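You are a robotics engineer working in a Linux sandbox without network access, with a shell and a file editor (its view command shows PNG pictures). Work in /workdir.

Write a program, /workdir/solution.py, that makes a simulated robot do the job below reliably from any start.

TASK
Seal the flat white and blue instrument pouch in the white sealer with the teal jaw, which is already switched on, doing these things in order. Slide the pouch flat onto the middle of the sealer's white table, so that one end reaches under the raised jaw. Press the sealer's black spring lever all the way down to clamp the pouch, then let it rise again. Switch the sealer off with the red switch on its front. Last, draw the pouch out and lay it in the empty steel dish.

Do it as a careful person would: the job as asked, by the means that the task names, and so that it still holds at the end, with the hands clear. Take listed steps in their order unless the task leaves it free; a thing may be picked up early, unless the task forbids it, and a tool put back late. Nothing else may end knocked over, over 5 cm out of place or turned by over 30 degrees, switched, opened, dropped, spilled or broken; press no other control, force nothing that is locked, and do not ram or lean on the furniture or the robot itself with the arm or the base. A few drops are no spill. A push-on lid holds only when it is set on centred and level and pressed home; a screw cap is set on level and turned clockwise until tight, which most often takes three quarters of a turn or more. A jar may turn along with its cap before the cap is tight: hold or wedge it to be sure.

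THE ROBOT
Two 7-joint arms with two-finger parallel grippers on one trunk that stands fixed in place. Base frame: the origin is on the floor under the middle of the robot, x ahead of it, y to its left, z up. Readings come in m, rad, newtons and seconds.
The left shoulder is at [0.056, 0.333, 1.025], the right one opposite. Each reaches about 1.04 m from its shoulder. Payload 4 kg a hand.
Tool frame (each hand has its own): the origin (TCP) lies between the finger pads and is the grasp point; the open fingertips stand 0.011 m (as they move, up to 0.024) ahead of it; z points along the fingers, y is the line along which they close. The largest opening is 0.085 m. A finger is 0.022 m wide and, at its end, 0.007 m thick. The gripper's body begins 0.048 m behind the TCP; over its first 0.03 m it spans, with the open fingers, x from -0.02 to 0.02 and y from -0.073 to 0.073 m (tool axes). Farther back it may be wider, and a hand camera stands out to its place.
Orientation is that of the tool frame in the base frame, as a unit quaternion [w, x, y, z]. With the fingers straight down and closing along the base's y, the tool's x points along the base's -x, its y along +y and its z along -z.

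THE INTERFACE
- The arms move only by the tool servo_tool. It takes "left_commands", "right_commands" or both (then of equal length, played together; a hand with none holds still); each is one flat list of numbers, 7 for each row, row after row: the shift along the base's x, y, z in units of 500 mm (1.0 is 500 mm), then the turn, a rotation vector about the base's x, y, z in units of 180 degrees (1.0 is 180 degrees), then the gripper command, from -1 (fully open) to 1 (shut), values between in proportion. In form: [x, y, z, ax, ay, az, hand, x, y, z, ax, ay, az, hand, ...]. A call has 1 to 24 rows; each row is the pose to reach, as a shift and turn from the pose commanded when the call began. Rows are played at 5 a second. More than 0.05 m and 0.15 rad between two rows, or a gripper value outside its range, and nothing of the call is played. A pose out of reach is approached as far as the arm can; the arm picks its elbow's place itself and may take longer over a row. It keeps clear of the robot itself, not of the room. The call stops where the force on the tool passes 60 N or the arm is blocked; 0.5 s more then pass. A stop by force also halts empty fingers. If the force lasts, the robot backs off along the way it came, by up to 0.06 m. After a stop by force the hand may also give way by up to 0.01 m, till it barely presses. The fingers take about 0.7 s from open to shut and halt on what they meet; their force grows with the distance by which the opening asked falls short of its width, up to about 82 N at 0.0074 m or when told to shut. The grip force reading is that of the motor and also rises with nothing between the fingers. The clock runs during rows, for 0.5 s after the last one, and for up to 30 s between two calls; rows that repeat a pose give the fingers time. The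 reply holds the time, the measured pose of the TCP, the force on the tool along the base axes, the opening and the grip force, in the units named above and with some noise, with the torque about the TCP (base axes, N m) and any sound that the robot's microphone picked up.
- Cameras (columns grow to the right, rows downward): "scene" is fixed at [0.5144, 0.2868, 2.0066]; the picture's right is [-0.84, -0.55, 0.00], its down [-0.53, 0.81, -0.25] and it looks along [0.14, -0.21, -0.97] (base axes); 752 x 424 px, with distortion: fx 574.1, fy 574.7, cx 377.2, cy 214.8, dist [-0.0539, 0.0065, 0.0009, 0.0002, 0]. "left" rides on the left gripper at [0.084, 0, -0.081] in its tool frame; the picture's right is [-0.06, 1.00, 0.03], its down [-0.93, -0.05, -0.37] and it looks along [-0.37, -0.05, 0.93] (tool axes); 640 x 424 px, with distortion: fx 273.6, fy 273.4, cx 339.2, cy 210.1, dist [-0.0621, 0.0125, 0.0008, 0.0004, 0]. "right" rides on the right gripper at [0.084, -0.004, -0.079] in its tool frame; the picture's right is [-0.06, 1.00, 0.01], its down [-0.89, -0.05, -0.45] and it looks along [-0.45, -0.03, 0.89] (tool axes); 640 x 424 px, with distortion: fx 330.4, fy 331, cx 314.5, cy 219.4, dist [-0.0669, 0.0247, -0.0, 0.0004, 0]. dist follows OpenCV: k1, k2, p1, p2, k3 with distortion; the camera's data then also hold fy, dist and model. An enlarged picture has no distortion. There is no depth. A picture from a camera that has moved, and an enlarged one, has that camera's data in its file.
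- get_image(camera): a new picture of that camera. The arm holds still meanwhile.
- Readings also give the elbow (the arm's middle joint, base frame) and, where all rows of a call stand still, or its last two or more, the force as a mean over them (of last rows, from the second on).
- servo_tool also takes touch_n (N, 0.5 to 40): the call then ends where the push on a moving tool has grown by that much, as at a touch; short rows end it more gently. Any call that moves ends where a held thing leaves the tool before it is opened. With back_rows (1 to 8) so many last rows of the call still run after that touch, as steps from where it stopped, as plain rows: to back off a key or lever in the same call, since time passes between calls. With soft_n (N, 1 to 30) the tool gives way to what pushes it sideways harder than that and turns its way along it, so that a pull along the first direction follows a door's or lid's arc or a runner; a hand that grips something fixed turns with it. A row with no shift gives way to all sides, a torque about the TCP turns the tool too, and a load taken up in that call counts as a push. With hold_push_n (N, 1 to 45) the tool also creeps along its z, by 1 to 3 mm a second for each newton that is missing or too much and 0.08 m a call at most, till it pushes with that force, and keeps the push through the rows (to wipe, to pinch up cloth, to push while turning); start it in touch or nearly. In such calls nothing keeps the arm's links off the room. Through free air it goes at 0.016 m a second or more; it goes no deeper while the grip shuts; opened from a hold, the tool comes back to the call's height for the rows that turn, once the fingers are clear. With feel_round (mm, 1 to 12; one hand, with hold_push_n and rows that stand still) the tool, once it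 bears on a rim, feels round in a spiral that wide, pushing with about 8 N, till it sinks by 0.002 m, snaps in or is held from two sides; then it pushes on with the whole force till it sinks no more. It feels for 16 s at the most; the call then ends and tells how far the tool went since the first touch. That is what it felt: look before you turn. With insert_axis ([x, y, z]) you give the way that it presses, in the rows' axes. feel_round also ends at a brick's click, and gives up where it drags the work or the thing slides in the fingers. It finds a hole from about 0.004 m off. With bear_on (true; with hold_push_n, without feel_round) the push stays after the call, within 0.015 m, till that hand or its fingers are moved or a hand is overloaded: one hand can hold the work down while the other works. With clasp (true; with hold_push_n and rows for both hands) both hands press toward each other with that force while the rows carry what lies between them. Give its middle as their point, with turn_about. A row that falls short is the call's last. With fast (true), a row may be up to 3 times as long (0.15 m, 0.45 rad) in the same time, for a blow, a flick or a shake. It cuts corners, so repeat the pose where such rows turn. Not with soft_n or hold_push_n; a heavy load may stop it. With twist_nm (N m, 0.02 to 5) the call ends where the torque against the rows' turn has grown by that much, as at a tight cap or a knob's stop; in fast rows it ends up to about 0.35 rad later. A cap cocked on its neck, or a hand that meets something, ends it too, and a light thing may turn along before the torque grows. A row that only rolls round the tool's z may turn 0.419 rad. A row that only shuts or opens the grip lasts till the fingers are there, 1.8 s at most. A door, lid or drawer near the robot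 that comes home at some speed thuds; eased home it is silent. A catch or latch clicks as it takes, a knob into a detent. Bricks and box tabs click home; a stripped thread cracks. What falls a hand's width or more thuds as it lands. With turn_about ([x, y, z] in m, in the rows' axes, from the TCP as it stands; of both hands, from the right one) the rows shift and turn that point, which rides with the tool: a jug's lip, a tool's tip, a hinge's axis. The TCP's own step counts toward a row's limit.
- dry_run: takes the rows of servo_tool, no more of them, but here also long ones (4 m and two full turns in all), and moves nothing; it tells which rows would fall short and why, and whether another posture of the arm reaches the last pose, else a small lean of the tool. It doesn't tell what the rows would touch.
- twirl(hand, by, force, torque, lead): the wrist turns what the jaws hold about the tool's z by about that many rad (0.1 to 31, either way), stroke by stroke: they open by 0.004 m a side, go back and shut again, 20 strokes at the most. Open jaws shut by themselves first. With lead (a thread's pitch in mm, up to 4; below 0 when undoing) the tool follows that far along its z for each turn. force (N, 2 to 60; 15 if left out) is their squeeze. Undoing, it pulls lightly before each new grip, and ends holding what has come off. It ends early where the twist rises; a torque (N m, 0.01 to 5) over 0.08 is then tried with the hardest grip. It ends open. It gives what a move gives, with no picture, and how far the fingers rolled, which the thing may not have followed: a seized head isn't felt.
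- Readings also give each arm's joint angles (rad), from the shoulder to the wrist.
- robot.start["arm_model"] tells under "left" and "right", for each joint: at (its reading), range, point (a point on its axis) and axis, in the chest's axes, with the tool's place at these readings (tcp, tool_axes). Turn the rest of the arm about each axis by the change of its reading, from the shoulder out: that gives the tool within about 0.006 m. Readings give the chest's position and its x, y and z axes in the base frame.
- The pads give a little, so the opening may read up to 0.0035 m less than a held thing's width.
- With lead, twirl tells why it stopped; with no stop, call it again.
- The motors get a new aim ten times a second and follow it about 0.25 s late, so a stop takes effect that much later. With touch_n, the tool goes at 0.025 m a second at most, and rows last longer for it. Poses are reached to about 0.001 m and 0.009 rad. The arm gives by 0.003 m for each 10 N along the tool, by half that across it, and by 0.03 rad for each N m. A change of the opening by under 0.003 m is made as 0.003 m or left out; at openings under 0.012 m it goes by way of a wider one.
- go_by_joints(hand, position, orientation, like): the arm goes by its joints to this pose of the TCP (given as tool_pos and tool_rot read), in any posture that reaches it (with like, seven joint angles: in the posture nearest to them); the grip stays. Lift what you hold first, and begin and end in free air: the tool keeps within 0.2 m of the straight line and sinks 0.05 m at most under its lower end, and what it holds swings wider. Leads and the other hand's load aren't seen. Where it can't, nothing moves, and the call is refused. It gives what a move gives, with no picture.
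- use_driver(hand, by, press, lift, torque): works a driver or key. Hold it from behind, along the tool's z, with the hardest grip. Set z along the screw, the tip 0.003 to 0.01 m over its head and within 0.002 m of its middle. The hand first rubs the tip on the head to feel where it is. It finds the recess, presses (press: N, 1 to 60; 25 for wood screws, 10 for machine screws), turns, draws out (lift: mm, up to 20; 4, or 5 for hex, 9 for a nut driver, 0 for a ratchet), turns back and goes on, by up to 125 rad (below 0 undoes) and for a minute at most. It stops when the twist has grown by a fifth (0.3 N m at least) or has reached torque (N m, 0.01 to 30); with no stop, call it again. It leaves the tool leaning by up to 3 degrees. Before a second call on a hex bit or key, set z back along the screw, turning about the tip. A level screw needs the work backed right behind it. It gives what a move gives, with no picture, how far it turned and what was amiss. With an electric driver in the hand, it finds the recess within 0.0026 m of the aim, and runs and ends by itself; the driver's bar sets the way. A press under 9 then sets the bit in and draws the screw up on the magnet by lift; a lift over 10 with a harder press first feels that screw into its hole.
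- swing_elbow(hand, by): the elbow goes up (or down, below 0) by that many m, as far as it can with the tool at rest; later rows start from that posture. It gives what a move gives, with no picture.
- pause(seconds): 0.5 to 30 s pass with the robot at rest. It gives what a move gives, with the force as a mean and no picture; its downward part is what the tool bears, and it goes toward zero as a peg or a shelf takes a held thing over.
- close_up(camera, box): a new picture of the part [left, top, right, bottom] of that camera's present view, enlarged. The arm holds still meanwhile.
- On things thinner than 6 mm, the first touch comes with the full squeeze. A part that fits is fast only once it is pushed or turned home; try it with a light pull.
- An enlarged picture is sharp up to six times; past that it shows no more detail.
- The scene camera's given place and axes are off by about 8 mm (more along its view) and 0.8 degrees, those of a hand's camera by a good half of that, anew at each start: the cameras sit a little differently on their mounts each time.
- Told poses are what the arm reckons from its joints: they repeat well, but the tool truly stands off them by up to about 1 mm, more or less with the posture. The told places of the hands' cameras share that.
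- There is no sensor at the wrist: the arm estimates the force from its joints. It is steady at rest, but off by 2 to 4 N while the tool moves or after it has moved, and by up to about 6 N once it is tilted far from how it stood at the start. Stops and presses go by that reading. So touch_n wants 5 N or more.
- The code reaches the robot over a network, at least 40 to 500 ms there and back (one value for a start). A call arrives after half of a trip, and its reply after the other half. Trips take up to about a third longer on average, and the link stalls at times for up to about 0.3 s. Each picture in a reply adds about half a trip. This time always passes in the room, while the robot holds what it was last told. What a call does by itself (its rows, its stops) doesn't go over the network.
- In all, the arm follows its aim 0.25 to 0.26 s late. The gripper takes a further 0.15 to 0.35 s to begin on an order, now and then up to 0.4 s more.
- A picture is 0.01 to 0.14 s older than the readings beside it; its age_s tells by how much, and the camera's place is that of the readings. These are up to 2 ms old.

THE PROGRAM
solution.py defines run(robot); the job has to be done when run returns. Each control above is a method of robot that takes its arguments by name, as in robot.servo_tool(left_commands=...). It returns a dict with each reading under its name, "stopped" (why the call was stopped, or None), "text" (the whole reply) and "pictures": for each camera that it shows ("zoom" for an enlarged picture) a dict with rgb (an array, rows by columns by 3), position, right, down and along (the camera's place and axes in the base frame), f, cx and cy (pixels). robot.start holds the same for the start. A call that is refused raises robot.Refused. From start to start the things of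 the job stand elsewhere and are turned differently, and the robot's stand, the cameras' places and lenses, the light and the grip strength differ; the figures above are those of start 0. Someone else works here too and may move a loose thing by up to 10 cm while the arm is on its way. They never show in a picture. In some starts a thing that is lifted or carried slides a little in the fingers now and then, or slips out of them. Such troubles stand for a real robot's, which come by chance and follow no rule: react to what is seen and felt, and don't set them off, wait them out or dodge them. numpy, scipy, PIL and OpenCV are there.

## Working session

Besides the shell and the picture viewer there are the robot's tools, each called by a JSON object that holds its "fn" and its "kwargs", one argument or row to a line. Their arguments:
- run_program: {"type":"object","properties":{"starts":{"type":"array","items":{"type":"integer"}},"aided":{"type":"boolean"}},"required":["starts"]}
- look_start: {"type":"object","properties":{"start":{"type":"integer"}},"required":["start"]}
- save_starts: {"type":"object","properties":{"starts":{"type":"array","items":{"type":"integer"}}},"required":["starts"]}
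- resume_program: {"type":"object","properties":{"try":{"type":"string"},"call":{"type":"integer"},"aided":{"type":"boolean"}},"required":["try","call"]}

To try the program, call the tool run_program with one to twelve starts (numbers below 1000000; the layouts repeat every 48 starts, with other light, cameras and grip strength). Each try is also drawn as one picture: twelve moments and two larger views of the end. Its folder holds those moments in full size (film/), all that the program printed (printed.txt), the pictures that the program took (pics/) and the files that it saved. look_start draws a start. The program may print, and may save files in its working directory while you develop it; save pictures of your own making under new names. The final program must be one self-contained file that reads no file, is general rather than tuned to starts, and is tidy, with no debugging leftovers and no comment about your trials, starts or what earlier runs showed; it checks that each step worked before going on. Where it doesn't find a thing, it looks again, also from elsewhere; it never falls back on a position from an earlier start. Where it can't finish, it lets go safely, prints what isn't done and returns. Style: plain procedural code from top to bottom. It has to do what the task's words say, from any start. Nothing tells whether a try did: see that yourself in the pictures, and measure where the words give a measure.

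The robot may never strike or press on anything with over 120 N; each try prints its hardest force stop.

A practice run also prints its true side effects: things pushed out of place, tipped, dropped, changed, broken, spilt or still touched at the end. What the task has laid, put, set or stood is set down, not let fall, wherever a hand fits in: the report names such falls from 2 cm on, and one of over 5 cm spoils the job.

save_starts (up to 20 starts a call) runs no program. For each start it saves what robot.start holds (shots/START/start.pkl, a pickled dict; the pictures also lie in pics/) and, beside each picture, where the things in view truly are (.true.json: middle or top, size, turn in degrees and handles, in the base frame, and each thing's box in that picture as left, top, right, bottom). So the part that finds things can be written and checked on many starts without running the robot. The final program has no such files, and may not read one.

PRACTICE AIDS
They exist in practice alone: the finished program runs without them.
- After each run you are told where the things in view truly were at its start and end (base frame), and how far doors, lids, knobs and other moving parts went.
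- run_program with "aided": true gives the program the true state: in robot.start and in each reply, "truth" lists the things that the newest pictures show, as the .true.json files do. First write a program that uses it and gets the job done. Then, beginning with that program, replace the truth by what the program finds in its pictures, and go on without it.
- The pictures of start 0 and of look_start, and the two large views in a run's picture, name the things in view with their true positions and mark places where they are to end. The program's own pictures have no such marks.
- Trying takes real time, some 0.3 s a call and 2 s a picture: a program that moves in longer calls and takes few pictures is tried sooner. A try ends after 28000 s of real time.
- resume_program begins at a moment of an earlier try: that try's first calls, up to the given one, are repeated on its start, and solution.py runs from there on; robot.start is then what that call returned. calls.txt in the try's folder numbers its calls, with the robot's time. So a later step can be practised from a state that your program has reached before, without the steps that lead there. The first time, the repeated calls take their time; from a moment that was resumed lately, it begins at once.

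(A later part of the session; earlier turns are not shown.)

```bash
cd /workdir; wc -l src/*.py; cat src/build.sh; cat src/p3.py
```

```text
   31 src/collect.py
   67 src/harness.py
  284 src/p1.py
  155 src/p2.py
  559 src/p3.py
  389 src/p3_old.py
   34 src/x1.py
   48 src/x2.py
   20 src/xb.py
 1587 total
cd /workdir/src; if [ "$1" = final ]; then cat p1.py p2.py p3.py > ../solution.py; else cat p1.py p2.py p3.py harness.py $2 > ../solution.py; fi; python3 -m py_compile ../solution.py && wc -l ../solution.py; rm -rf ../__pycache__
# ---------------------------------------------------------------- finding things

def look(job, camera):
    return corrected(job.robot.get_image(camera=camera)['pictures'][camera], job.mounts[camera])


def look_closely(job, camera, pic, point, radius=0.15):
    """An enlarged picture of what lies round a point."""
    half = radius * pic['f'] / ((point - pic['position']) @ pic['along'])
    box = np.clip(project(pic, point) + [[-half], [half]], 0, pic['rgb'].shape[1::-1])
    reply = job.robot.close_up(camera=camera, box=box.astype(int).ravel().tolist())
    return corrected(reply['pictures']['zoom'], job.mounts[camera])


def recognise(pic, thing, near, doubt):
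    """The place of a thing that lies within some distance of a guess, or None. The pouch may lean on something."""
    guess = search(pic, thing, np.r_[near[:4], 1], (doubt, doubt))
    flat, share = measure(pic, thing, guess, size=0.03)
    if thing is POUCH and (share < 0.8 or abs(flat[4] - 1) > 0.08):
        leaning, better = measure(pic, thing, guess, height=0.03, tilt=0.4)
        if better > 0.85:
            return leaning[:5]
    return flat[:5] if share > 0.5 and abs(flat[4] - 1) < 0.12 else None


def find(job, thing, zones):
    """Looks for a thing with the scene camera and, if that doesn't show it, with the hands from several sides."""
    park(job)
    for camera, y in [('scene', None), ('left', 0.25), ('right', -0.05), ('right', -0.3), ('scene', None)]:
        if camera != 'scene':
            go(job, camera, (np.array([0.46, y, 1.15]), frame(0, 45 * DEG)))
        pic = look(job, camera)
        for zone, extent in zones:
            place = search(pic, thing, zone, extent)
            if in_view(pic, project(pic, place[:3])):
                place = recognise(look_closely(job, camera, pic, place[:3]), thing, place, 0.02)
                if place is not None:
                    return place
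    raise RuntimeError(f"the {thing['name']} was not found")


def counter_zone(job):
    """The level of the counter, between the robot and the sealer."""
    return np.array([job.sealer[0] - 0.2, 0.05, job.sealer[2] - TABLE_HEIGHT * job.sealer[4], 0, 1]), (0.23, 0.6)


def calibrate(job, hand, view):
    """Learns how a hand's camera sits, with the bare counter behind the fingers. Returns the picture."""
    best = 0.0, None, None
    for aside in (0, -0.04, 0.04):
        go(job, hand, (view[0] + [0, aside, 0], view[1]))
        pic = job.robot.get_image(camera=hand)['pictures'][hand]
        error, share = mount_error(pic, pose_of(job, hand), job.now[hand + '_opening'])
        if share > best[0]:
            best = share, error, pic
        if share > 0.9:
            break
    if best[0] < 0.55:
        raise RuntimeError(f'the {hand} camera does not show its fingers clearly')
    job.mounts[hand] = best[1]
    return corrected(best[2], best[1])


def sealer_view(sealer):
    return at(sealer, [-0.17, 0, 0.08]), frame(sealer[3], 33 * DEG)


def measure_sealer(job):
    """Finds the sealer, measures it with the left camera and takes its height by touch."""
    rough = find(job, SEALER, [(np.array([0.8, 0, job.now['chest position'][2] - 0.115, 0, 1]), (0.3, 0.55))])
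    rough[4] = 1
    pic = calibrate(job, 'left', sealer_view(rough))
    sealer, share = clearest(measure(pic, SEALER, shifted(rough, x, y), height=0.02)
                             for x in (0, -0.02, 0.02) for y in (0, -0.02, 0.02))
    if share > 0.7:
        spot = tips_on(at(sealer, [-0.05, 0, 0]), sealer[3], 50 * DEG, ASTRIDE)
        go(job, 'left', drawn_back(spot, 0, 0.04), ASTRIDE)
        touch(job, 'left', spot, ASTRIDE, 0.02)
        sealer[2] += pose_of(job, 'left')[0][2] - spot[0][2]
        move(job, 'left', [drawn_back(spot, 0, 0.04), sealer_view(sealer)])
        sealer, share = measure(pic, SEALER, sealer[:5], size=0.03)
    if share <= 0.7:
        raise RuntimeError('the sealer is not clear in the hand camera')
    job.sealer = sealer[:5]


def feel_edge(job, things):
    """The counter's front edge, as a place that heads into the counter, from three touches clear of some things."""
    level, points = counter_zone(job)[0][2], []
    for y in sorted(np.arange(-0.3, 0.37, 0.01), key=lambda y: abs(y - 0.12)):
        if len(points) < 3 and all(abs(y - t[1]) > 0.125 for t in things) and all(abs(y - p[1]) > 0.075 for p in points):
            start = max([0.37] + [p[0] - 0.02 - 0.25 * abs(y - p[1]) for p in points])
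            path = [corner_on(np.array([x, y, level + z]), 0, 80 * DEG) for x, z in
                    ((start, 0.06), (start, 0.01), (start, -0.01), (job.sealer[0] - 0.25, -0.01))]
            hand, _ = engage(job, [(hand, path[:3]) for hand in nearer_first(y)])
            move(job, hand, path[:2], opening=0)
            if not servo(job, hand, path[2:], step=0.003, touch_n=7):
                raise RuntimeError("the fingers did not meet the counter's edge")
            position, rotation = pose_of(job, hand)
            points.append(position + rotation.apply([0.011, 0, tip_lead(0)]))
            move(job, hand, [(position + [-0.02, 0, up], rotation) for up in (0, 0.07)])
    x, y, _ = np.transpose(points)
    line = np.polyfit(y, x, 1)
    if np.ptp(np.polyval(line, y) - x) > 0.006:
        raise RuntimeError("the touches on the counter's edge are not in line")
    return np.array([line[1], 0, level, -np.arctan(line[0]), 1])


def measure_counter(job):
    job.edge = feel_edge(job, [find(job, thing, [counter_zone(job)]) for thing in (POUCH, DISH)])
    calibrate(job, 'right', (at(job.edge, [0.11, 0, 0.16]), frame(job.edge[3], 40 * DEG)))


# ---------------------------------------------------------------- sliding the pouch

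def on_table(job, place):
    return bool((np.abs(within(job.sealer, place[:3])[:2]) < TABLE_HALF).all())


def over_dish(job, place):
    return bool((np.abs(within(job.dish, place[:3])[:2]) < DISH_HALF).all())


def grounded(job, place):
    """A place at the height of the sealer's table or of the counter, whichever lies under it."""
    return np.r_[place[:2], job.sealer[2] if on_table(job, place) else job.edge[2], place[3:]]


def matched(goal, pouch):
    """A goal with the pouch's scale, and with the one of its two headings that is nearer to the pouch's."""
    return np.r_[facing(goal, pouch[3])[:4], pouch[4]]


def crowding(job, places):
    """By how much the pouch at each place comes too near to the dish, the sealer and the counter's edge."""
    ahead, left = np.mgrid[-1:1:7j, -1:1:3j].reshape(2, -1) * POUCH_HALF[:, None]
    cos, sin = np.cos(places[..., 3:4]), np.sin(places[..., 3:4])
    points = places[..., None, :3] + np.stack([cos * ahead - sin * left, sin * ahead + cos * left, 0 * cos * left], -1)
    total = np.maximum(0, 0.09 - within(job.edge, places[..., :3])[..., 0])
    for thing, half in ((job.dish, DISH_HALF), (job.sealer, TABLE_HALF)):
        total = total + np.maximum(0, 0.025 - (np.abs(within(thing, points)[..., :2]) - half).max(-1).min(-1))
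    return total


def next_stop(job, pouch, goal):
    """Where the next stroke ends, on the best of many two-legged routes over the counter."""
    chance = np.random.default_rng(0)
    bends = pouch + chance.random((400, 1)) * (goal - pouch) + chance.normal(size=(400, 5)) * [0.07, 0.07, 0, 0, 0]
    bends = np.vstack([goal, bends[apart(pouch, bends) > 0.03]])
    cost = sum(apart(a, b) * (1 + 100 * crowding(job, np.linspace(a, b, 8)).mean(0))
               for a, b in ((pouch, bends), (bends, goal)))
    cost[1:] += 0.05
    bend = bends[cost.argmin()]
    return pouch + (bend - pouch) / (1 + int(apart(pouch, bend) / 0.16))


def stroke(pouch, target, dip, turn):
    """Above the pouch, on it all the way to a little past the target, as the arm gives, and above that.

    The pouch turns with the fingers only while it slides, so an upright hand zigzags where the way is too short
    for the turn. A hand that is turned across the pouch reaches behind the blister.
    """
    way = np.linalg.norm((target - pouch)[:2])
    target = target + (target - pouch) * [1, 1, 0, 0, 0] * 0.004 / max(way, 0.002)
    lacking = 0.2 * abs(target[3] - pouch[3]) - way if dip > 85 * DEG else 0
    sways = [0] + [0.012, -0.012] * round(lacking / 0.045) + [0]
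    places = [shifted(place, left=sway, turn=turn) for place, sway in zip(np.linspace(pouch, target, len(sways)), sways)]
    poses = [tips_on(at(place, [0.027 * abs(np.sin(turn)), 0, 0.003]), place[3], dip, ASTRIDE) for place in places]
    back = 0.07 + 0.07 * np.cos(dip)
    return [drawn_back(poses[0], back)] + poses + [drawn_back(poses[-1], back)]


def ready_stroke(job, pouch, target):
    """Brings an open hand above the pouch, upright where it reaches so. Returns the hand, its dip and its turn."""
    along, foremost = [wrap(pouch[3], period) - pouch[3] for period in (np.pi, np.pi / 2)]
    if on_table(job, target):
        styles = [(35 * DEG, along)]
    else:
        styles = [(90 * DEG, 0), (55 * DEG, along if over_dish(job, target) else foremost), (55 * DEG, foremost)]
    hand, path, style = engage(job, [(hand, stroke(pouch, target, *style), style)
                                     for style in styles for hand in nearer_first(pouch[1])])
    move(job, hand, path[:1], opening=WIDE)
    return hand, style


def drag(job, hand, path, push):
    """Sets two fingertips astride the blister, where they wedge, and runs a stroke while pressing so many newtons."""
    push = max(2.0, push + job.now[hand + '_ft_force'][2])
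    touch(job, hand, path[1], ASTRIDE, 0.014)
    rise = pose_of(job, hand)[0][2] - path[1][0][2]
    servo(job, hand, [drawn_back(pose, 0, rise) for pose in path[1:2] + path[1:-1]], step=0.006,
          hold_push_n=push, insert_axis=[0, 0, -1])
    servo(job, hand, [drawn_back(pose_of(job, hand), 0, 0.022)])


def slide(job, goal, distance, angle):
    """Slides the pouch in strokes till it is seen within a distance and an angle of a place."""
    for _ in range(16):
        pouch, job.pouch = job.pouch, None
        goal = matched(goal, pouch)
        target = goal if on_table(job, goal) else grounded(job, next_stop(job, pouch, goal))
        hand, style = ready_stroke(job, pouch, target)
        seen = recognise(look(job, hand), POUCH, grounded(job, pouch), 0.13)
        if seen is None:
            raise RuntimeError('the pouch is not where it was')
        job.pouch = facing(seen, pouch[3])
        if close(job.pouch, goal, distance, angle):
            return
        if close(job.pouch, pouch, 0.035, 20 * DEG):
            drag(job, hand, stroke(job.pouch, target, *style), 7)
            job.pouch = target
    raise RuntimeError('the pouch does not slide to its place')


def table_station(job, turn=0.0):
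    """Where the pouch lies on the sealer's table with its near end overhanging."""
    return shifted(shifted(job.sealer, -TABLE_HALF[0] - 0.035, turn=turn), POUCH_HALF[0])


def counter_station(job):
    """Where the pouch overhangs the counter's front edge, with room behind it to turn."""
    spots = np.array([[shifted(job.edge, 0.1, y - job.edge[1], turn=turn) for turn in np.arange(0, 3.1, 0.4)]
                      for y in np.arange(0.06, 0.3, 0.02)])
    station = shifted(spots[(crowding(job, spots).max(1) + 0.1 * spots[:, 0, 1]).argmin(), 0], -0.065)
    station[3] = np.clip(3 * (station[1] - 0.1), job.edge[3], 0.5)
    return station


def bring_to_edge(job):
    """Slides the pouch till its near end overhangs the front of what it lies on."""
    if on_table(job, job.pouch):
        station = table_station(job, np.clip(wrap(job.pouch[3] - job.sealer[3], np.pi), -0.4, 0.4))
    else:
        station = counter_station(job)
        job.pouch = facing(job.pouch, -60 * DEG)
        if not close(job.pouch, station, 0.03, 15 * DEG):
            slide(job, shifted(station, 0.065), 0.025, 20 * DEG)
    slide(job, station, 0.007, 12 * DEG)
    job.pouch = facing(job.pouch, station[3])


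def locate_pouch(job):
    if job.pouch is None:
        job.pouch = grounded(job, find(job, POUCH, [counter_zone(job), (shifted(job.sealer, -0.04), (0.07, 0.11))]))
    job.pouch = facing(job.pouch, job.sealer[3])


# ---------------------------------------------------------------- carrying the pouch

def propped(place, slope, dip, opening, side, depth=0.017, lift=0.0):
    """Pose in which the lower finger props up the near end of a pouch whose far end stays where it lies."""
    near = at(place, POUCH_HALF[0] * np.array([1 - 2 * np.cos(slope), 0, 2 * np.sin(slope)])) + lift * UP
    return (near + frame(place[3], dip).apply([opening / 2, 0, depth - tip_lead(opening)]),
            frame(place[3], dip, side * 90 * DEG))


def scoop(place, side):
    """From above and behind an overhanging end to under it, and up till the pouch lies along the fingers."""
    return ([propped(shifted(place, back), 0, SHALLOW, AJAR, side, lift=lift)
             for back, lift in ((-0.05, 0.1), (-0.035, -0.006), (0, -0.006))]
            + [propped(place, slope * DEG, SHALLOW, AJAR, side) for slope in (0, 7.5, 15)])


def carry(job, source, target, slope, side):
    """From a grip at one place to above another, with the pouch's far end just higher than the sealer's table."""
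    first, middle = source.copy(), (source + target) / 2
    first[:3] = at(job.edge, np.maximum(within(job.edge, first[:3]), [0.08, -np.inf, -np.inf]))
    middle[:3] = at(job.edge, np.minimum(within(job.edge, middle[:3]), [0.13, np.inf, np.inf]))
    return [propped(place, dip, dip, 0, side, lift=job.sealer[2] + 0.012 - place[2])
            for place, dip in ((first, SHALLOW), (middle, (SHALLOW + slope) / 2), (target, slope))]


def lowering(place, side):
    """Stands the far end against the dish's wall, lets the near end down on the lower finger, and draws that out."""
    return ([propped(shifted(place, ahead), STEEP, STEEP, 0, side, lift=0.003) for ahead in (-0.012, 0.002)]
            + [propped(shifted(place, 0.002), slope * DEG, STEEP, LOOSE, side, depth) for slope, depth in
               ((44, 0.014), (34, 0.013), (24, 0.012), (14, 0.012), (8, 0.008), (8, -0.02))])


def take(job, hand, side):
    """Takes the pouch's overhanging end by its faces."""
    path, job.pouch = scoop(job.pouch, side), None
    move(job, hand, path[:2], opening=AJAR, step=0.03)
    if not servo(job, hand, path[2:], step=0.01, touch_n=10):
        grip(job, hand, 0)
        if job.now[hand + '_opening'] > 0.0003:
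            job.held = SimpleNamespace(hand=hand, scoop=path, way=path[-1:])
            return
        grip(job, hand, AJAR)
        servo(job, hand, path[:1:-1], step=0.01)
    servo(job, hand, path[1::-1])
    raise RuntimeError('the fingers missed the pouch')


def convey(job, path, step):
    """Carries the pouch along a path, and makes sure at each pose that it is still between the fingers."""
    for pose in path:
        move(job, job.held.hand, [pose], step=step)
        job.held.way.append(pose)
        if job.now[job.held.hand + '_opening'] < 0.0003:
            job.held = None
            raise RuntimeError('the pouch slipped out of the fingers')


def release(job, way_out):
    hand, job.held = job.held.hand, None
    grip(job, hand, AJAR)
    servo(job, hand, way_out, step=0.012)


def transfer(job, target):
    """Carries the pouch from one place where it overhangs to another."""
    source, target = job.pouch, matched(target, job.pouch)
    hand, _, side = engage(job, [(hand, scoop(source, side) + carry(job, source, target, SHALLOW, side)
                                  + scoop(target, side)[::-1], side) for hand in ('right', 'left') for side in (1, -1)])
    take(job, hand, side)
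    convey(job, carry(job, source, target, SHALLOW, side), 0.025)
    convey(job, [propped(target, SHALLOW, SHALLOW, 0, side, lift=0.002)], 0.01)
    release(job, scoop(target, side)[::-1])
    job.pouch = target


def dish_floor(job, heading):
    return np.r_[facing(shifted(job.dish, up=DISH_FLOOR), heading)[:4], job.pouch_scale]


def ways_to_dish(job):
    """Choices (hand, path, target, side) for taking the pouch into the dish, the camera turned toward the robot."""
    choices = []
    for hand in ('right', 'left'):
        for heading in facing(job.dish, -25 * DEG)[3] + np.array([0, np.pi, -np.pi]):
            target = dish_floor(job, heading)
            choices += [(hand, scoop(job.pouch, side) + carry(job, job.pouch, target, STEEP, side) + lowering(target, side),
                         target, side) for side in (1, -1) if -135 * DEG < side * heading < 30 * DEG]
    return choices


def aim_at_dish(job, target, side):
    """Looks at the dish from above it, pouch in hand, till two looks in a row agree. Returns the pouch's place."""
    misses = [(-0.03, 0), (0, 0.03), (0, -0.03)]
    for _ in range(6):
        dish = recognise(look(job, job.held.hand), DISH, job.dish, 0.13)
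        if dish is None and not misses:
            break
        if dish is None:
            spot = shifted(target, *misses.pop(0))
        else:
            job.dish = dish
            before, target = target, dish_floor(job, target[3])
            spot = target
            if close(target, before, 0.004, 2 * DEG):
                return target
        convey(job, carry(job, spot, spot, STEEP, side)[-1:], 0.02)
    raise RuntimeError('the dish is not clear in the hand camera')


def let_down(job, path):
    hand = job.held.hand
    if not in_reach(job, hand, path):
        raise RuntimeError('the arm does not reach into the dish')
    convey(job, [drawn_back(path[0], 0, 0.018)], 0.01)
    servo(job, hand, path[:2], step=0.004, touch_n=6)
    grip(job, hand, 0.024)
    job.held = None
    servo(job, hand, path[2:3] * 3, LOOSE, step=0.006)
    servo(job, hand, path[3:], step=0.006, touch_n=12)
    servo(job, hand, [drawn_back(pose_of(job, hand), 0.03), drawn_back(pose_of(job, hand), 0.03, 0.07)], step=0.02)


def see_into_dish(job):
    """Finds the dish and the pouch on it. Returns whether the pouch lies flat on the dish's floor."""
    view = job.dish[:3] + [-0.05, 0, 0.12], frame(0, 65 * DEG)
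    hand, _ = engage(job, [(hand, [view]) for hand in ('right', 'left')])
    move(job, hand, [view], opening=WIDE)
    pic, job.pouch = look(job, hand), None
    dish, share = clearest(measure(pic, DISH, guess) for guess in (job.dish, search(pic, DISH, job.dish, (0.13, 0.13))))
    if share > 0.7:
        job.dish = dish[:5]
    guess = search(pic, POUCH, shifted(dish_floor(job, 0), up=0.005), (0.1, 0.1))
    pouch, share = measure(look_closely(job, hand, pic, guess[:3], 0.12), POUCH,
                           measure(pic, POUCH, guess, height=0.02)[0][:5], height=0.02, tilt=0.2)
    if share < 0.6 or not over_dish(job, pouch):
        raise RuntimeError('the pouch is not in the dish')
    job.pouch = facing(pouch[:5], -60 * DEG)
    sides = tilted(pouch, np.vstack([np.eye(3), -np.eye(3)]) * np.r_[POUCH_HALF, 0])
    return sides[:, 2].max() < job.dish[2] + DISH_RIM - 0.005


def stand_clear(job):
    """Takes a pouch that is still held back to where it lay, or else straight down, and parks both hands."""
    with suppress(job.robot.Refused):
        if job.held:
            hand, way_out = job.held.hand, job.held.scoop[::-1]
            if servo(job, hand, job.held.way[::-1], step=0.02) or servo(job, hand, way_out[:1]):
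                servo(job, hand, [drawn_back(pose_of(job, hand), 0, -0.1)], step=0.005, touch_n=8)
                way_out = [drawn_back(pose_of(job, hand), 0.04, -0.02)]
            release(job, way_out)
        park(job)


# ---------------------------------------------------------------- the steps

def insert_pouch(job):
    """Sets the pouch square on the front of the sealer's table and slides it to the middle, one end under the jaw."""
    job.dish = find(job, DISH, [counter_zone(job)])
    locate_pouch(job)
    if not (on_table(job, job.pouch) and close(job.pouch, job.sealer, np.inf, 6 * DEG)):
        bring_to_edge(job)
        transfer(job, table_station(job))
    slide(job, job.sealer, 0.005, 6 * DEG)


def lever_pose(sealer, angle):
    """The shut fingers lying across the lever's bar."""
    rotation = frame(sealer[3], 30 * DEG)
    return at(sealer, LEVER_PIVOT + Rot.from_euler('y', -angle).apply(LEVER_ARM)) + rotation.apply([0.022, 0, 0]), rotation


def lever_angle(job):
    position, rotation = pose_of(job, 'left')
    arm = within(job.sealer, position - rotation.apply([0.022, 0, 0])) - LEVER_PIVOT
    return np.arctan2(arm[2], arm[0]) - np.arctan2(LEVER_ARM[2], LEVER_ARM[0])


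def follow_lever(job, arc):
    """Follows the lever's arc, aiming lower by as much as the stretched arm gives, so as not to drag the sealer."""
    for pose in arc:
        servo(job, 'left', [drawn_back(pose, 0, -0.0004 * job.now['left_ft_force'][2])] * 2, step=0.008)


def press_lever(job):
    """Presses the lever till more force takes it no farther, or it thuds and blocks the arm, and eases it up again."""
    arc = [lever_pose(job.sealer, angle) for angle in np.radians([-8, 4, 10, 16, 21])]
    approach = [sealer_view(job.sealer), lever_pose(shifted(job.sealer, -0.1), -8 * DEG), arc[0]]
    engage(job, [('left', approach + arc + [lever_pose(job.sealer, LEVER_TRAVEL)])])
    move(job, 'left', approach, opening=0)
    follow_lever(job, arc[1:])
    deepest, thudded = lever_angle(job), False
    for push in np.clip(1.25 * job.now['left_ft_force'][2] + np.arange(7, 40, 5), 10, 45).tolist():
        blocked = servo(job, 'left', [pose_of(job, 'left')] * 20, hold_push_n=push,
                        insert_axis=frame(job.sealer[3], 100 * DEG).apply(UP).tolist())
        angle, thudded = lever_angle(job), thudded or 'thud' in job.now['text']
        home = thudded if blocked else LEVER_TRAVEL - 3 * DEG < angle < deepest + 0.5 * DEG
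        if home or angle > LEVER_TRAVEL + 6 * DEG:
            break
        deepest = max(deepest, angle)
    follow_lever(job, arc[-2::-1])
    move(job, 'left', approach[::-1])
    if not home:
        raise RuntimeError('the lever did not come to its stop')


def seal_pouch(job):
    insert_pouch(job)
    press_lever(job)
    pouch, job.pouch = job.pouch, None
    hand, _ = ready_stroke(job, pouch, pouch)
    job.pouch = recognise(look(job, hand), POUCH, pouch, 0.13)
    if job.pouch is None or not close(job.pouch, job.sealer, 0.012, 10 * DEG):
        raise RuntimeError('the pouch did not stay under the jaw')
    job.pouch_scale = job.pouch[4]


def see_rocker(job):
    """Where across the sealer's front the red rocker is, and how tall it looks from above: less once it is off."""
    pic = look(job, 'right')
    y, z = np.meshgrid(np.arange(-0.02, 0.02, 0.0005), np.arange(-0.04, 0.06, 0.0005))
    red = sample(shade(pic, 'red'), project(pic, at(job.sealer, ROCKER + np.stack([0 * y, y, z], -1))))
    rocker = red > max(0.4, 0.4 * red.max())
    if rocker.sum() < 300 or rocker[[0, -1]].sum() > 10:
        raise RuntimeError('the red switch is not in sight')
    return y[rocker].mean(), np.ptp(np.percentile(z[rocker], [1, 99]))


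def rocker_push(sealer, aside=0.0, up=-0.0115, depth=0.02):
    """From a view of the rocker to pushing its lower end in with the right corner of the shut fingertips."""
    heading = sealer[3] + 30 * DEG
    return [(at(sealer, ROCKER + [-0.052, 0.01, 0.032]), frame(heading, 30 * DEG))] + [
        corner_on(at(sealer, ROCKER + [ahead - 0.0035, aside + 0.005, up + more]), heading, 58 * DEG)
        for ahead, more in ((-0.016, 0.001), (-0.005, 0.001), (depth, -0.001))]


def switch_off(job):
    """Holds the sealer down with the left hand, so that it can't slide, and tips the rocker with the right."""
    path = rocker_push(job.sealer)
    approach = [drawn_back(path[0], 0.06, 0.03), path[0]]
    hold = tips_on(at(job.sealer, [-0.05, 0.08, 0]), job.sealer[3], 45 * DEG, 0)
    park(job)
    engage(job, [('right', approach + path[1:])])
    go(job, 'left', drawn_back(hold, 0, 0.04), 0)
    touch(job, 'left', hold, 0, 0.008)
    servo(job, 'left', [drawn_back(pose_of(job, 'left'), 0.005, -0.005)] * 8,
          hold_push_n=22, insert_axis=[0, 0, -1], bear_on=True)
    move(job, 'right', approach, opening=0)
    aside, _ = see_rocker(job)
    for up, depth in ((-0.0115, 0.007), (-0.0115, 0.013), (-0.0135, 0.015), (-0.0095, 0.02)):
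        path = rocker_push(job.sealer, aside, up, depth)
        move(job, 'right', path[1:2], step=0.02)
        servo(job, 'right', path[2:], step=0.002, touch_n=35)
        move(job, 'right', path[1::-1], step=0.02)
        aside, height = see_rocker(job)
        if height < 0.031:
            move(job, 'right', approach[:1])
            park(job)
            return
    raise RuntimeError('the switch did not go over')


def lay_in_dish(job):
    """Draws the pouch out from under the jaw, lays it in the dish, and nudges it in if it rests on the rim."""
    locate_pouch(job)
    if not over_dish(job, job.pouch):
        bring_to_edge(job)
        job.dish = find(job, DISH, [counter_zone(job)])
        try:
            hand, _, target, side = engage(job, ways_to_dish(job))
        except RuntimeError:
            transfer(job, counter_station(job))
            bring_to_edge(job)
            hand, _, target, side = engage(job, ways_to_dish(job))
        way = carry(job, job.pouch, target, STEEP, side)
        take(job, hand, side)
        convey(job, way, 0.025)
        let_down(job, lowering(aim_at_dish(job, target, side), side))
    while not see_into_dish(job):
        if not job.nudges_left:
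            raise RuntimeError("the pouch still rests on the dish's rim")
        job.nudges_left -= 1
        target = matched(np.r_[job.dish[:2], job.pouch[2], job.dish[3:]], job.pouch)
        hand, style = ready_stroke(job, job.pouch, target)
        drag(job, hand, stroke(job.pouch, target, *style), 4)


def attempt(job, step):
    """Runs a step till it has checked out, standing clear after each mishap. Returns whether it did."""
    for _ in range(6):
        try:
            step(job)
            return True
        except (RuntimeError, job.robot.Refused) as trouble:
            print(f'{step.__name__}: {trouble}')
            stand_clear(job)
    return False


def run(robot):
    arms = {hand: {key: np.array(value, float) for key, value in
                   dict(robot.start['arm_model'][hand], chest=robot.start['chest position']).items()} for hand in PARKED}
    job = SimpleNamespace(robot=robot, now=robot.start, arms=arms, opening=dict.fromkeys(PARKED, WIDE),
                          mounts=dict.fromkeys(['left', 'right', 'scene'], np.zeros(6)),
                          pouch=None, held=None, nudges_left=3)
    steps = [(measure_sealer, 'measuring the sealer'), (measure_counter, 'measuring the counter'),
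             (seal_pouch, 'sealing the pouch'), (switch_off, 'switching the sealer off'),
             (lay_in_dish, 'laying the pouch in the dish')]
    while steps and attempt(job, steps[0][0]):
        steps.pop(0)
    stand_clear(job)
    if steps:
        print('Not done:', ', '.join(name for _, name in steps))
```

```bash
cd /workdir; cat src/p2.py; cat src/harness.py
```

```text
# ---------------------------------------------------------------- arm postures

def forward(arm, joints):
    """For many postures at once: the TCP, the tool's axes, and each joint's point and axis."""
    turn, shift = np.tile(np.eye(3), (len(joints), 1, 1)), arm['chest']
    points, axes = [], []
    for j, (axis, point) in enumerate(zip(arm['axis'], arm['point'])):
        points.append(turn @ point + shift)
        axes.append(turn @ axis)
        turn = turn @ Rot.from_rotvec(np.outer(joints[:, j] - arm['at'][j], axis)).as_matrix()
        shift = points[-1] - turn @ point
    return turn @ arm['tcp'] + shift, turn @ arm['tool_axes'].T, np.stack(points, 1), np.stack(axes, 1)


def solve(arm, joints, pose, steps):
    """Steps postures toward a pose. Returns them, how far each misses, and their elbows' rise over the shoulder."""
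    for _ in range(steps):
        tcp, tool, points, axes = forward(arm, joints)
        miss = np.hstack([pose[0] - tcp, 0.3 * (pose[1] * Rot.from_matrix(tool).inv()).as_rotvec()])
        slopes = np.concatenate([np.cross(axes, tcp[:, None] - points), 0.3 * axes], 2)
        change = (slopes @ np.linalg.solve(slopes.swapaxes(1, 2) @ slopes + 1e-4 * np.eye(6), miss[..., None]))[..., 0]
        joints = joints + change / np.maximum(1, np.abs(change).max(1, keepdims=True) / 0.5)
    return joints, np.linalg.norm(miss, axis=1), points[:, 3, 2] - points[:, 1, 2]


def ease(arm, joints, path):
    """How easily each posture runs a path (below 0: not at all): joints off their ends, smooth, elbow high."""
    room, lowest = np.full(len(joints), 0.6), np.inf
    for pose in path[:1] + dense(path):
        after, miss, rise = solve(arm, joints, pose, 4)
        room = np.min([room, (after - arm['range'][:, 0]).min(1), (arm['range'][:, 1] - after).min(1),
                       4 * (rise - 0.05), 0.9 - 1.5 * np.abs(after - joints).max(1), 1 - miss / 0.002], 0)
        joints, lowest = after, np.minimum(lowest, rise)
    return room * (0.4 + 2 * np.maximum(lowest, 0))


def postures(arm, path, least):
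    """Up to three unlike postures at a path's first pose that run it with at least that ease, best first."""
    seeds = np.random.default_rng(0).uniform(*arm['range'].T, (150, 7)) * [0.5, 0.5, 0.5, 1, 1, 1, 1]
    joints = wrap(solve(arm, seeds, path[0], 30)[0])
    rating = ease(arm, joints, path)
    chosen = []
    for i in np.argsort(0.03 * np.abs(joints[:, :3]).sum(1) - rating):
        if rating[i] > least and all(np.abs(joints[i] - other).max() > 1 for other in chosen):
            chosen.append(joints[i])
    return chosen[:3]


# ---------------------------------------------------------------- motion

def pose_of(job, hand):
    return np.array(job.now[hand + '_tool_pos']), Rot.from_quat(np.roll(job.now[hand + '_tool_rot'], -1))


def rows(job, hand, poses):
    position, rotation = pose_of(job, hand)
    return {hand + '_commands': [float(number) for p, r in poses for number in (
        *(p - position) / 0.5, *(r * rotation.inv()).as_rotvec() / np.pi, 1 - 2 * job.opening[hand] / WIDE)]}


def servo(job, hand, path, opening=None, step=0.04, **options):
    """Plays a path. Returns why the robot stopped on it, or None."""
    if opening is not None:
        job.opening[hand] = opening
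    poses = dense([pose_of(job, hand)] + path, step)
    for first in range(0, len(poses), 22):
        job.now = job.robot.servo_tool(**rows(job, hand, poses[first:first + 22]), **options)
        if job.now['stopped']:
            break
    return job.now['stopped']


def move(job, hand, path, **options):
    """Plays a path whose end has to be reached. An arm that sets out under load needs a second go at that."""
    for part in (path, path[-1:], path[-1:]):
        stopped = servo(job, hand, part, **options)
        if stopped:
            raise RuntimeError(f'the {hand} hand was stopped ({stopped})')
        position, rotation = pose_of(job, hand)
        if np.linalg.norm(position - path[-1][0]) < 0.003 and (rotation.inv() * path[-1][1]).magnitude() < 0.04:
            return
    raise RuntimeError(f'the {hand} hand fell short')


def grip(job, hand, opening):
    servo(job, hand, [pose_of(job, hand)] * 3, opening)


def by_joints(job, hand, pose, **posture):
    """Goes to a pose by the joints. Returns whether the robot agreed."""
    try:
        job.now = job.robot.go_by_joints(hand=hand, position=pose[0].tolist(),
                                         orientation=np.roll(pose[1].as_quat(), 1).tolist(), **posture)
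    except job.robot.Refused:
        return False
    return True


def park(job, hands=('left', 'right')):
    """Draws hands back from the work and up to their own side."""
    for hand in hands:
        position, rotation = pose_of(job, hand)
        home = PARKED[hand], upright(rotation)
        if position[2] < home[0][2] - 0.1:
            servo(job, hand, [drawn_back((position, rotation), 0.02, home[0][2] - 0.1 - position[2])])
        if np.linalg.norm(position - home[0]) > 0.02:
            servo(job, hand, [home])
        if np.linalg.norm(pose_of(job, hand)[0] - home[0]) > 0.02:
            by_joints(job, hand, home, like=job.now[hand + '_joint angles'])


def upright(rotation):
    """The nearest rotation with the fingers straight down."""
    fingers = rotation.apply(UP)
    return Rot.from_quat([*np.cross(fingers, -UP), 1 - fingers[2]]) * rotation


def in_reach(job, hand, path):
    return 'fall short' not in job.robot.dry_run(**rows(job, hand, path))['text']


def nearer_first(y):
    return ('left', 'right') if y > -0.05 else ('right', 'left')


def engage(job, choices):
    """Of choices (hand, path, ...), returns the first that a hand runs with ease, and readies that hand for it."""
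    for least in (0.2, 0.02):
        for choice in choices:
            hand, path = choice[:2]
            arm, now = job.arms[hand], np.array([job.now[hand + '_joint angles']])
            if ease(arm, now, [pose_of(job, hand)] + path)[0] > least:
                park(job, set(PARKED) - {hand})
                if in_reach(job, hand, path):
                    return choice
            ready = PARKED[hand], upright(path[0][1])
            for joints in postures(arm, [ready] + path, least):
                park(job)
                if by_joints(job, hand, ready, like=joints.tolist()) and in_reach(job, hand, path):
                    return choice
    raise RuntimeError('no arm reaches there')


def go(job, hand, pose, opening=WIDE):
    engage(job, [(hand, [pose])])
    move(job, hand, [pose], opening=opening)


def touch(job, hand, pose, opening, doubt):
    """Lowers the fingertips onto a surface that is expected at a pose, give or take a height."""
    if not (servo(job, hand, [drawn_back(pose, 0, doubt)], opening, step=0.01, touch_n=8)
            or servo(job, hand, [drawn_back(pose, 0, -doubt)], step=0.0025, touch_n=6)):
        raise RuntimeError('the fingers met nothing where a surface should be')




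import json as _json, time as _time, sys as _sys, traceback as _tb
_LOG = open('log.txt', 'w', buffering=1)
_TR = {}
def _log(*a): print(*a, file=_LOG)
def _where():
    f = _sys._getframe(2); n = []
    while f:
        if not f.f_code.co_name.startswith('_') and f.f_code.co_name in globals(): n.append(f.f_code.co_name)
        f = f.f_back
    return '/'.join([x for x in n[::-1] if x not in ('run', 'servo', 'move', 'attempt')])
class _Proxy:
    def __init__(s, r):
        s.r = r; s.start = r.start; s.Refused = r.Refused; s.n = 0; s._p = None; s.last = {}
        for t in r.start.get('truth') or []: _TR[t['name']] = t
    def __getattr__(s, name):
        def _call(**kw):
            s.n += 1
            try: r = getattr(s.r, name)(**kw)
            except s.Refused as e:
                s.n -= 1; _log(s.n, _where(), name, 'REFUSED', e); raise
            for t in r.get('truth') or []: _TR[t['name']] = t
            h = kw.get('hand') or ('left' if 'left_commands' in kw else 'right')
            if 'clock' in r:
                s.last = {k: v for k, v in r.items() if k not in ('pictures', 'truth', 'text')}
                _log(s.n, _where(), name[:3], h[0], r['clock'], np.round(r[h + '_tool_pos'], 4).tolist(), 'F', r[h + '_ft_force'], 'o', r[h + '_opening'], r[h + '_gripper_force'], 'q', np.round(r[h + '_joint angles'], 1).tolist(), r.get('heard') or '', (r['stopped'] or '')[:110], *[v for k, v in r.items() if 'reach' in k])
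                p = _TR.get('instrument pouch')
                if p and p != getattr(s, '_p'):
                    s._p = p; R = Rot.from_quat(np.roll(r[h + '_tool_rot'], -1))
                    _log('      TRUE', p['centre'], p['yaw'] + 90, p['tilt'], p['foot_top_z'], 'intool', (1000 * R.inv().apply(np.array(p['centre']) - r[h + '_tool_pos'])).round(0))
                if 'lever' in _where() and _TR: _log('      LEVER', _TR['sealer lever']['now'])
            elif name == 'dry_run':
                if 'short' in r['text']: _log(s.n, _where(), 'DRY', r['text'][:200])
            else:
                p = _TR.get('instrument pouch'); d = _TR.get('instrument dish')
                _log(s.n, _where(), name, kw['camera'], *(['P', p['centre'], p['yaw'] + 90, p['tilt'], p['foot_top_z'], 'D', d['centre'], d['yaw']] if p else []))
                with open('pics.jsonl', 'a') as f: print(_json.dumps(dict(n=s.n, where=_where(), cam=kw['camera'], kind=name, now=s.last, truth=_TR)), file=f)
            return r
        return _call
_measure = measure
def measure(pic, thing, place, **kw):
    v, k = _measure(pic, thing, place, **kw)
    t = _TR.get({'pouch': 'instrument pouch', 'dish': 'instrument dish', 'sealer': 'sealer table'}[thing['name']]); e = ''
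    if t:
        c = t.get('top') or t['centre'][:2] + [t['foot_top_z'][0]]
        e = 'err %s %.1f' % (((v[:3] - c) * 1000).round(1), wrap(v[3] / DEG - t['yaw'] - (0 if thing['name'] == 'dish' else 90), 180))
    _log('   MEASURE', thing['name'], v[:3].round(4), 'hd %.1f sc %.3f tilt %.1f %.1f share %.2f' % (v[3] / DEG, v[4], v[5] / DEG, v[6] / DEG, k), e)
    return v, k
_mount = mount_error
def mount_error(*a):
    e, k = _mount(*a); _log('   MOUNT', (e[:3] * 1000).round(1), (e[3:] / DEG).round(2), 'share %.2f' % k); return e, k
_fe = feel_edge
def feel_edge(*a):
    e = _fe(*a); _log('   EDGE', e.round(3), 'hd %.1f' % (e[3] / DEG)); return e
_sr = see_rocker
def see_rocker(*a):
    e = _sr(*a); t = _TR.get('pouch sealer power switch', {}); _log('   ROCKER', np.round(e, 4), t.get('now'), t.get('pivot')); return e
_la = lever_angle
def lever_angle(*a):
    e = _la(*a); _log('   ANGLE %.1f' % (e / DEG)); return e
_run = run
def run(robot):
    t = _time.process_time()
    try: _run(_Proxy(robot))
    except Exception: _log(_tb.format_exc()); raise
    _log('cpu', _time.process_time() - t)
```

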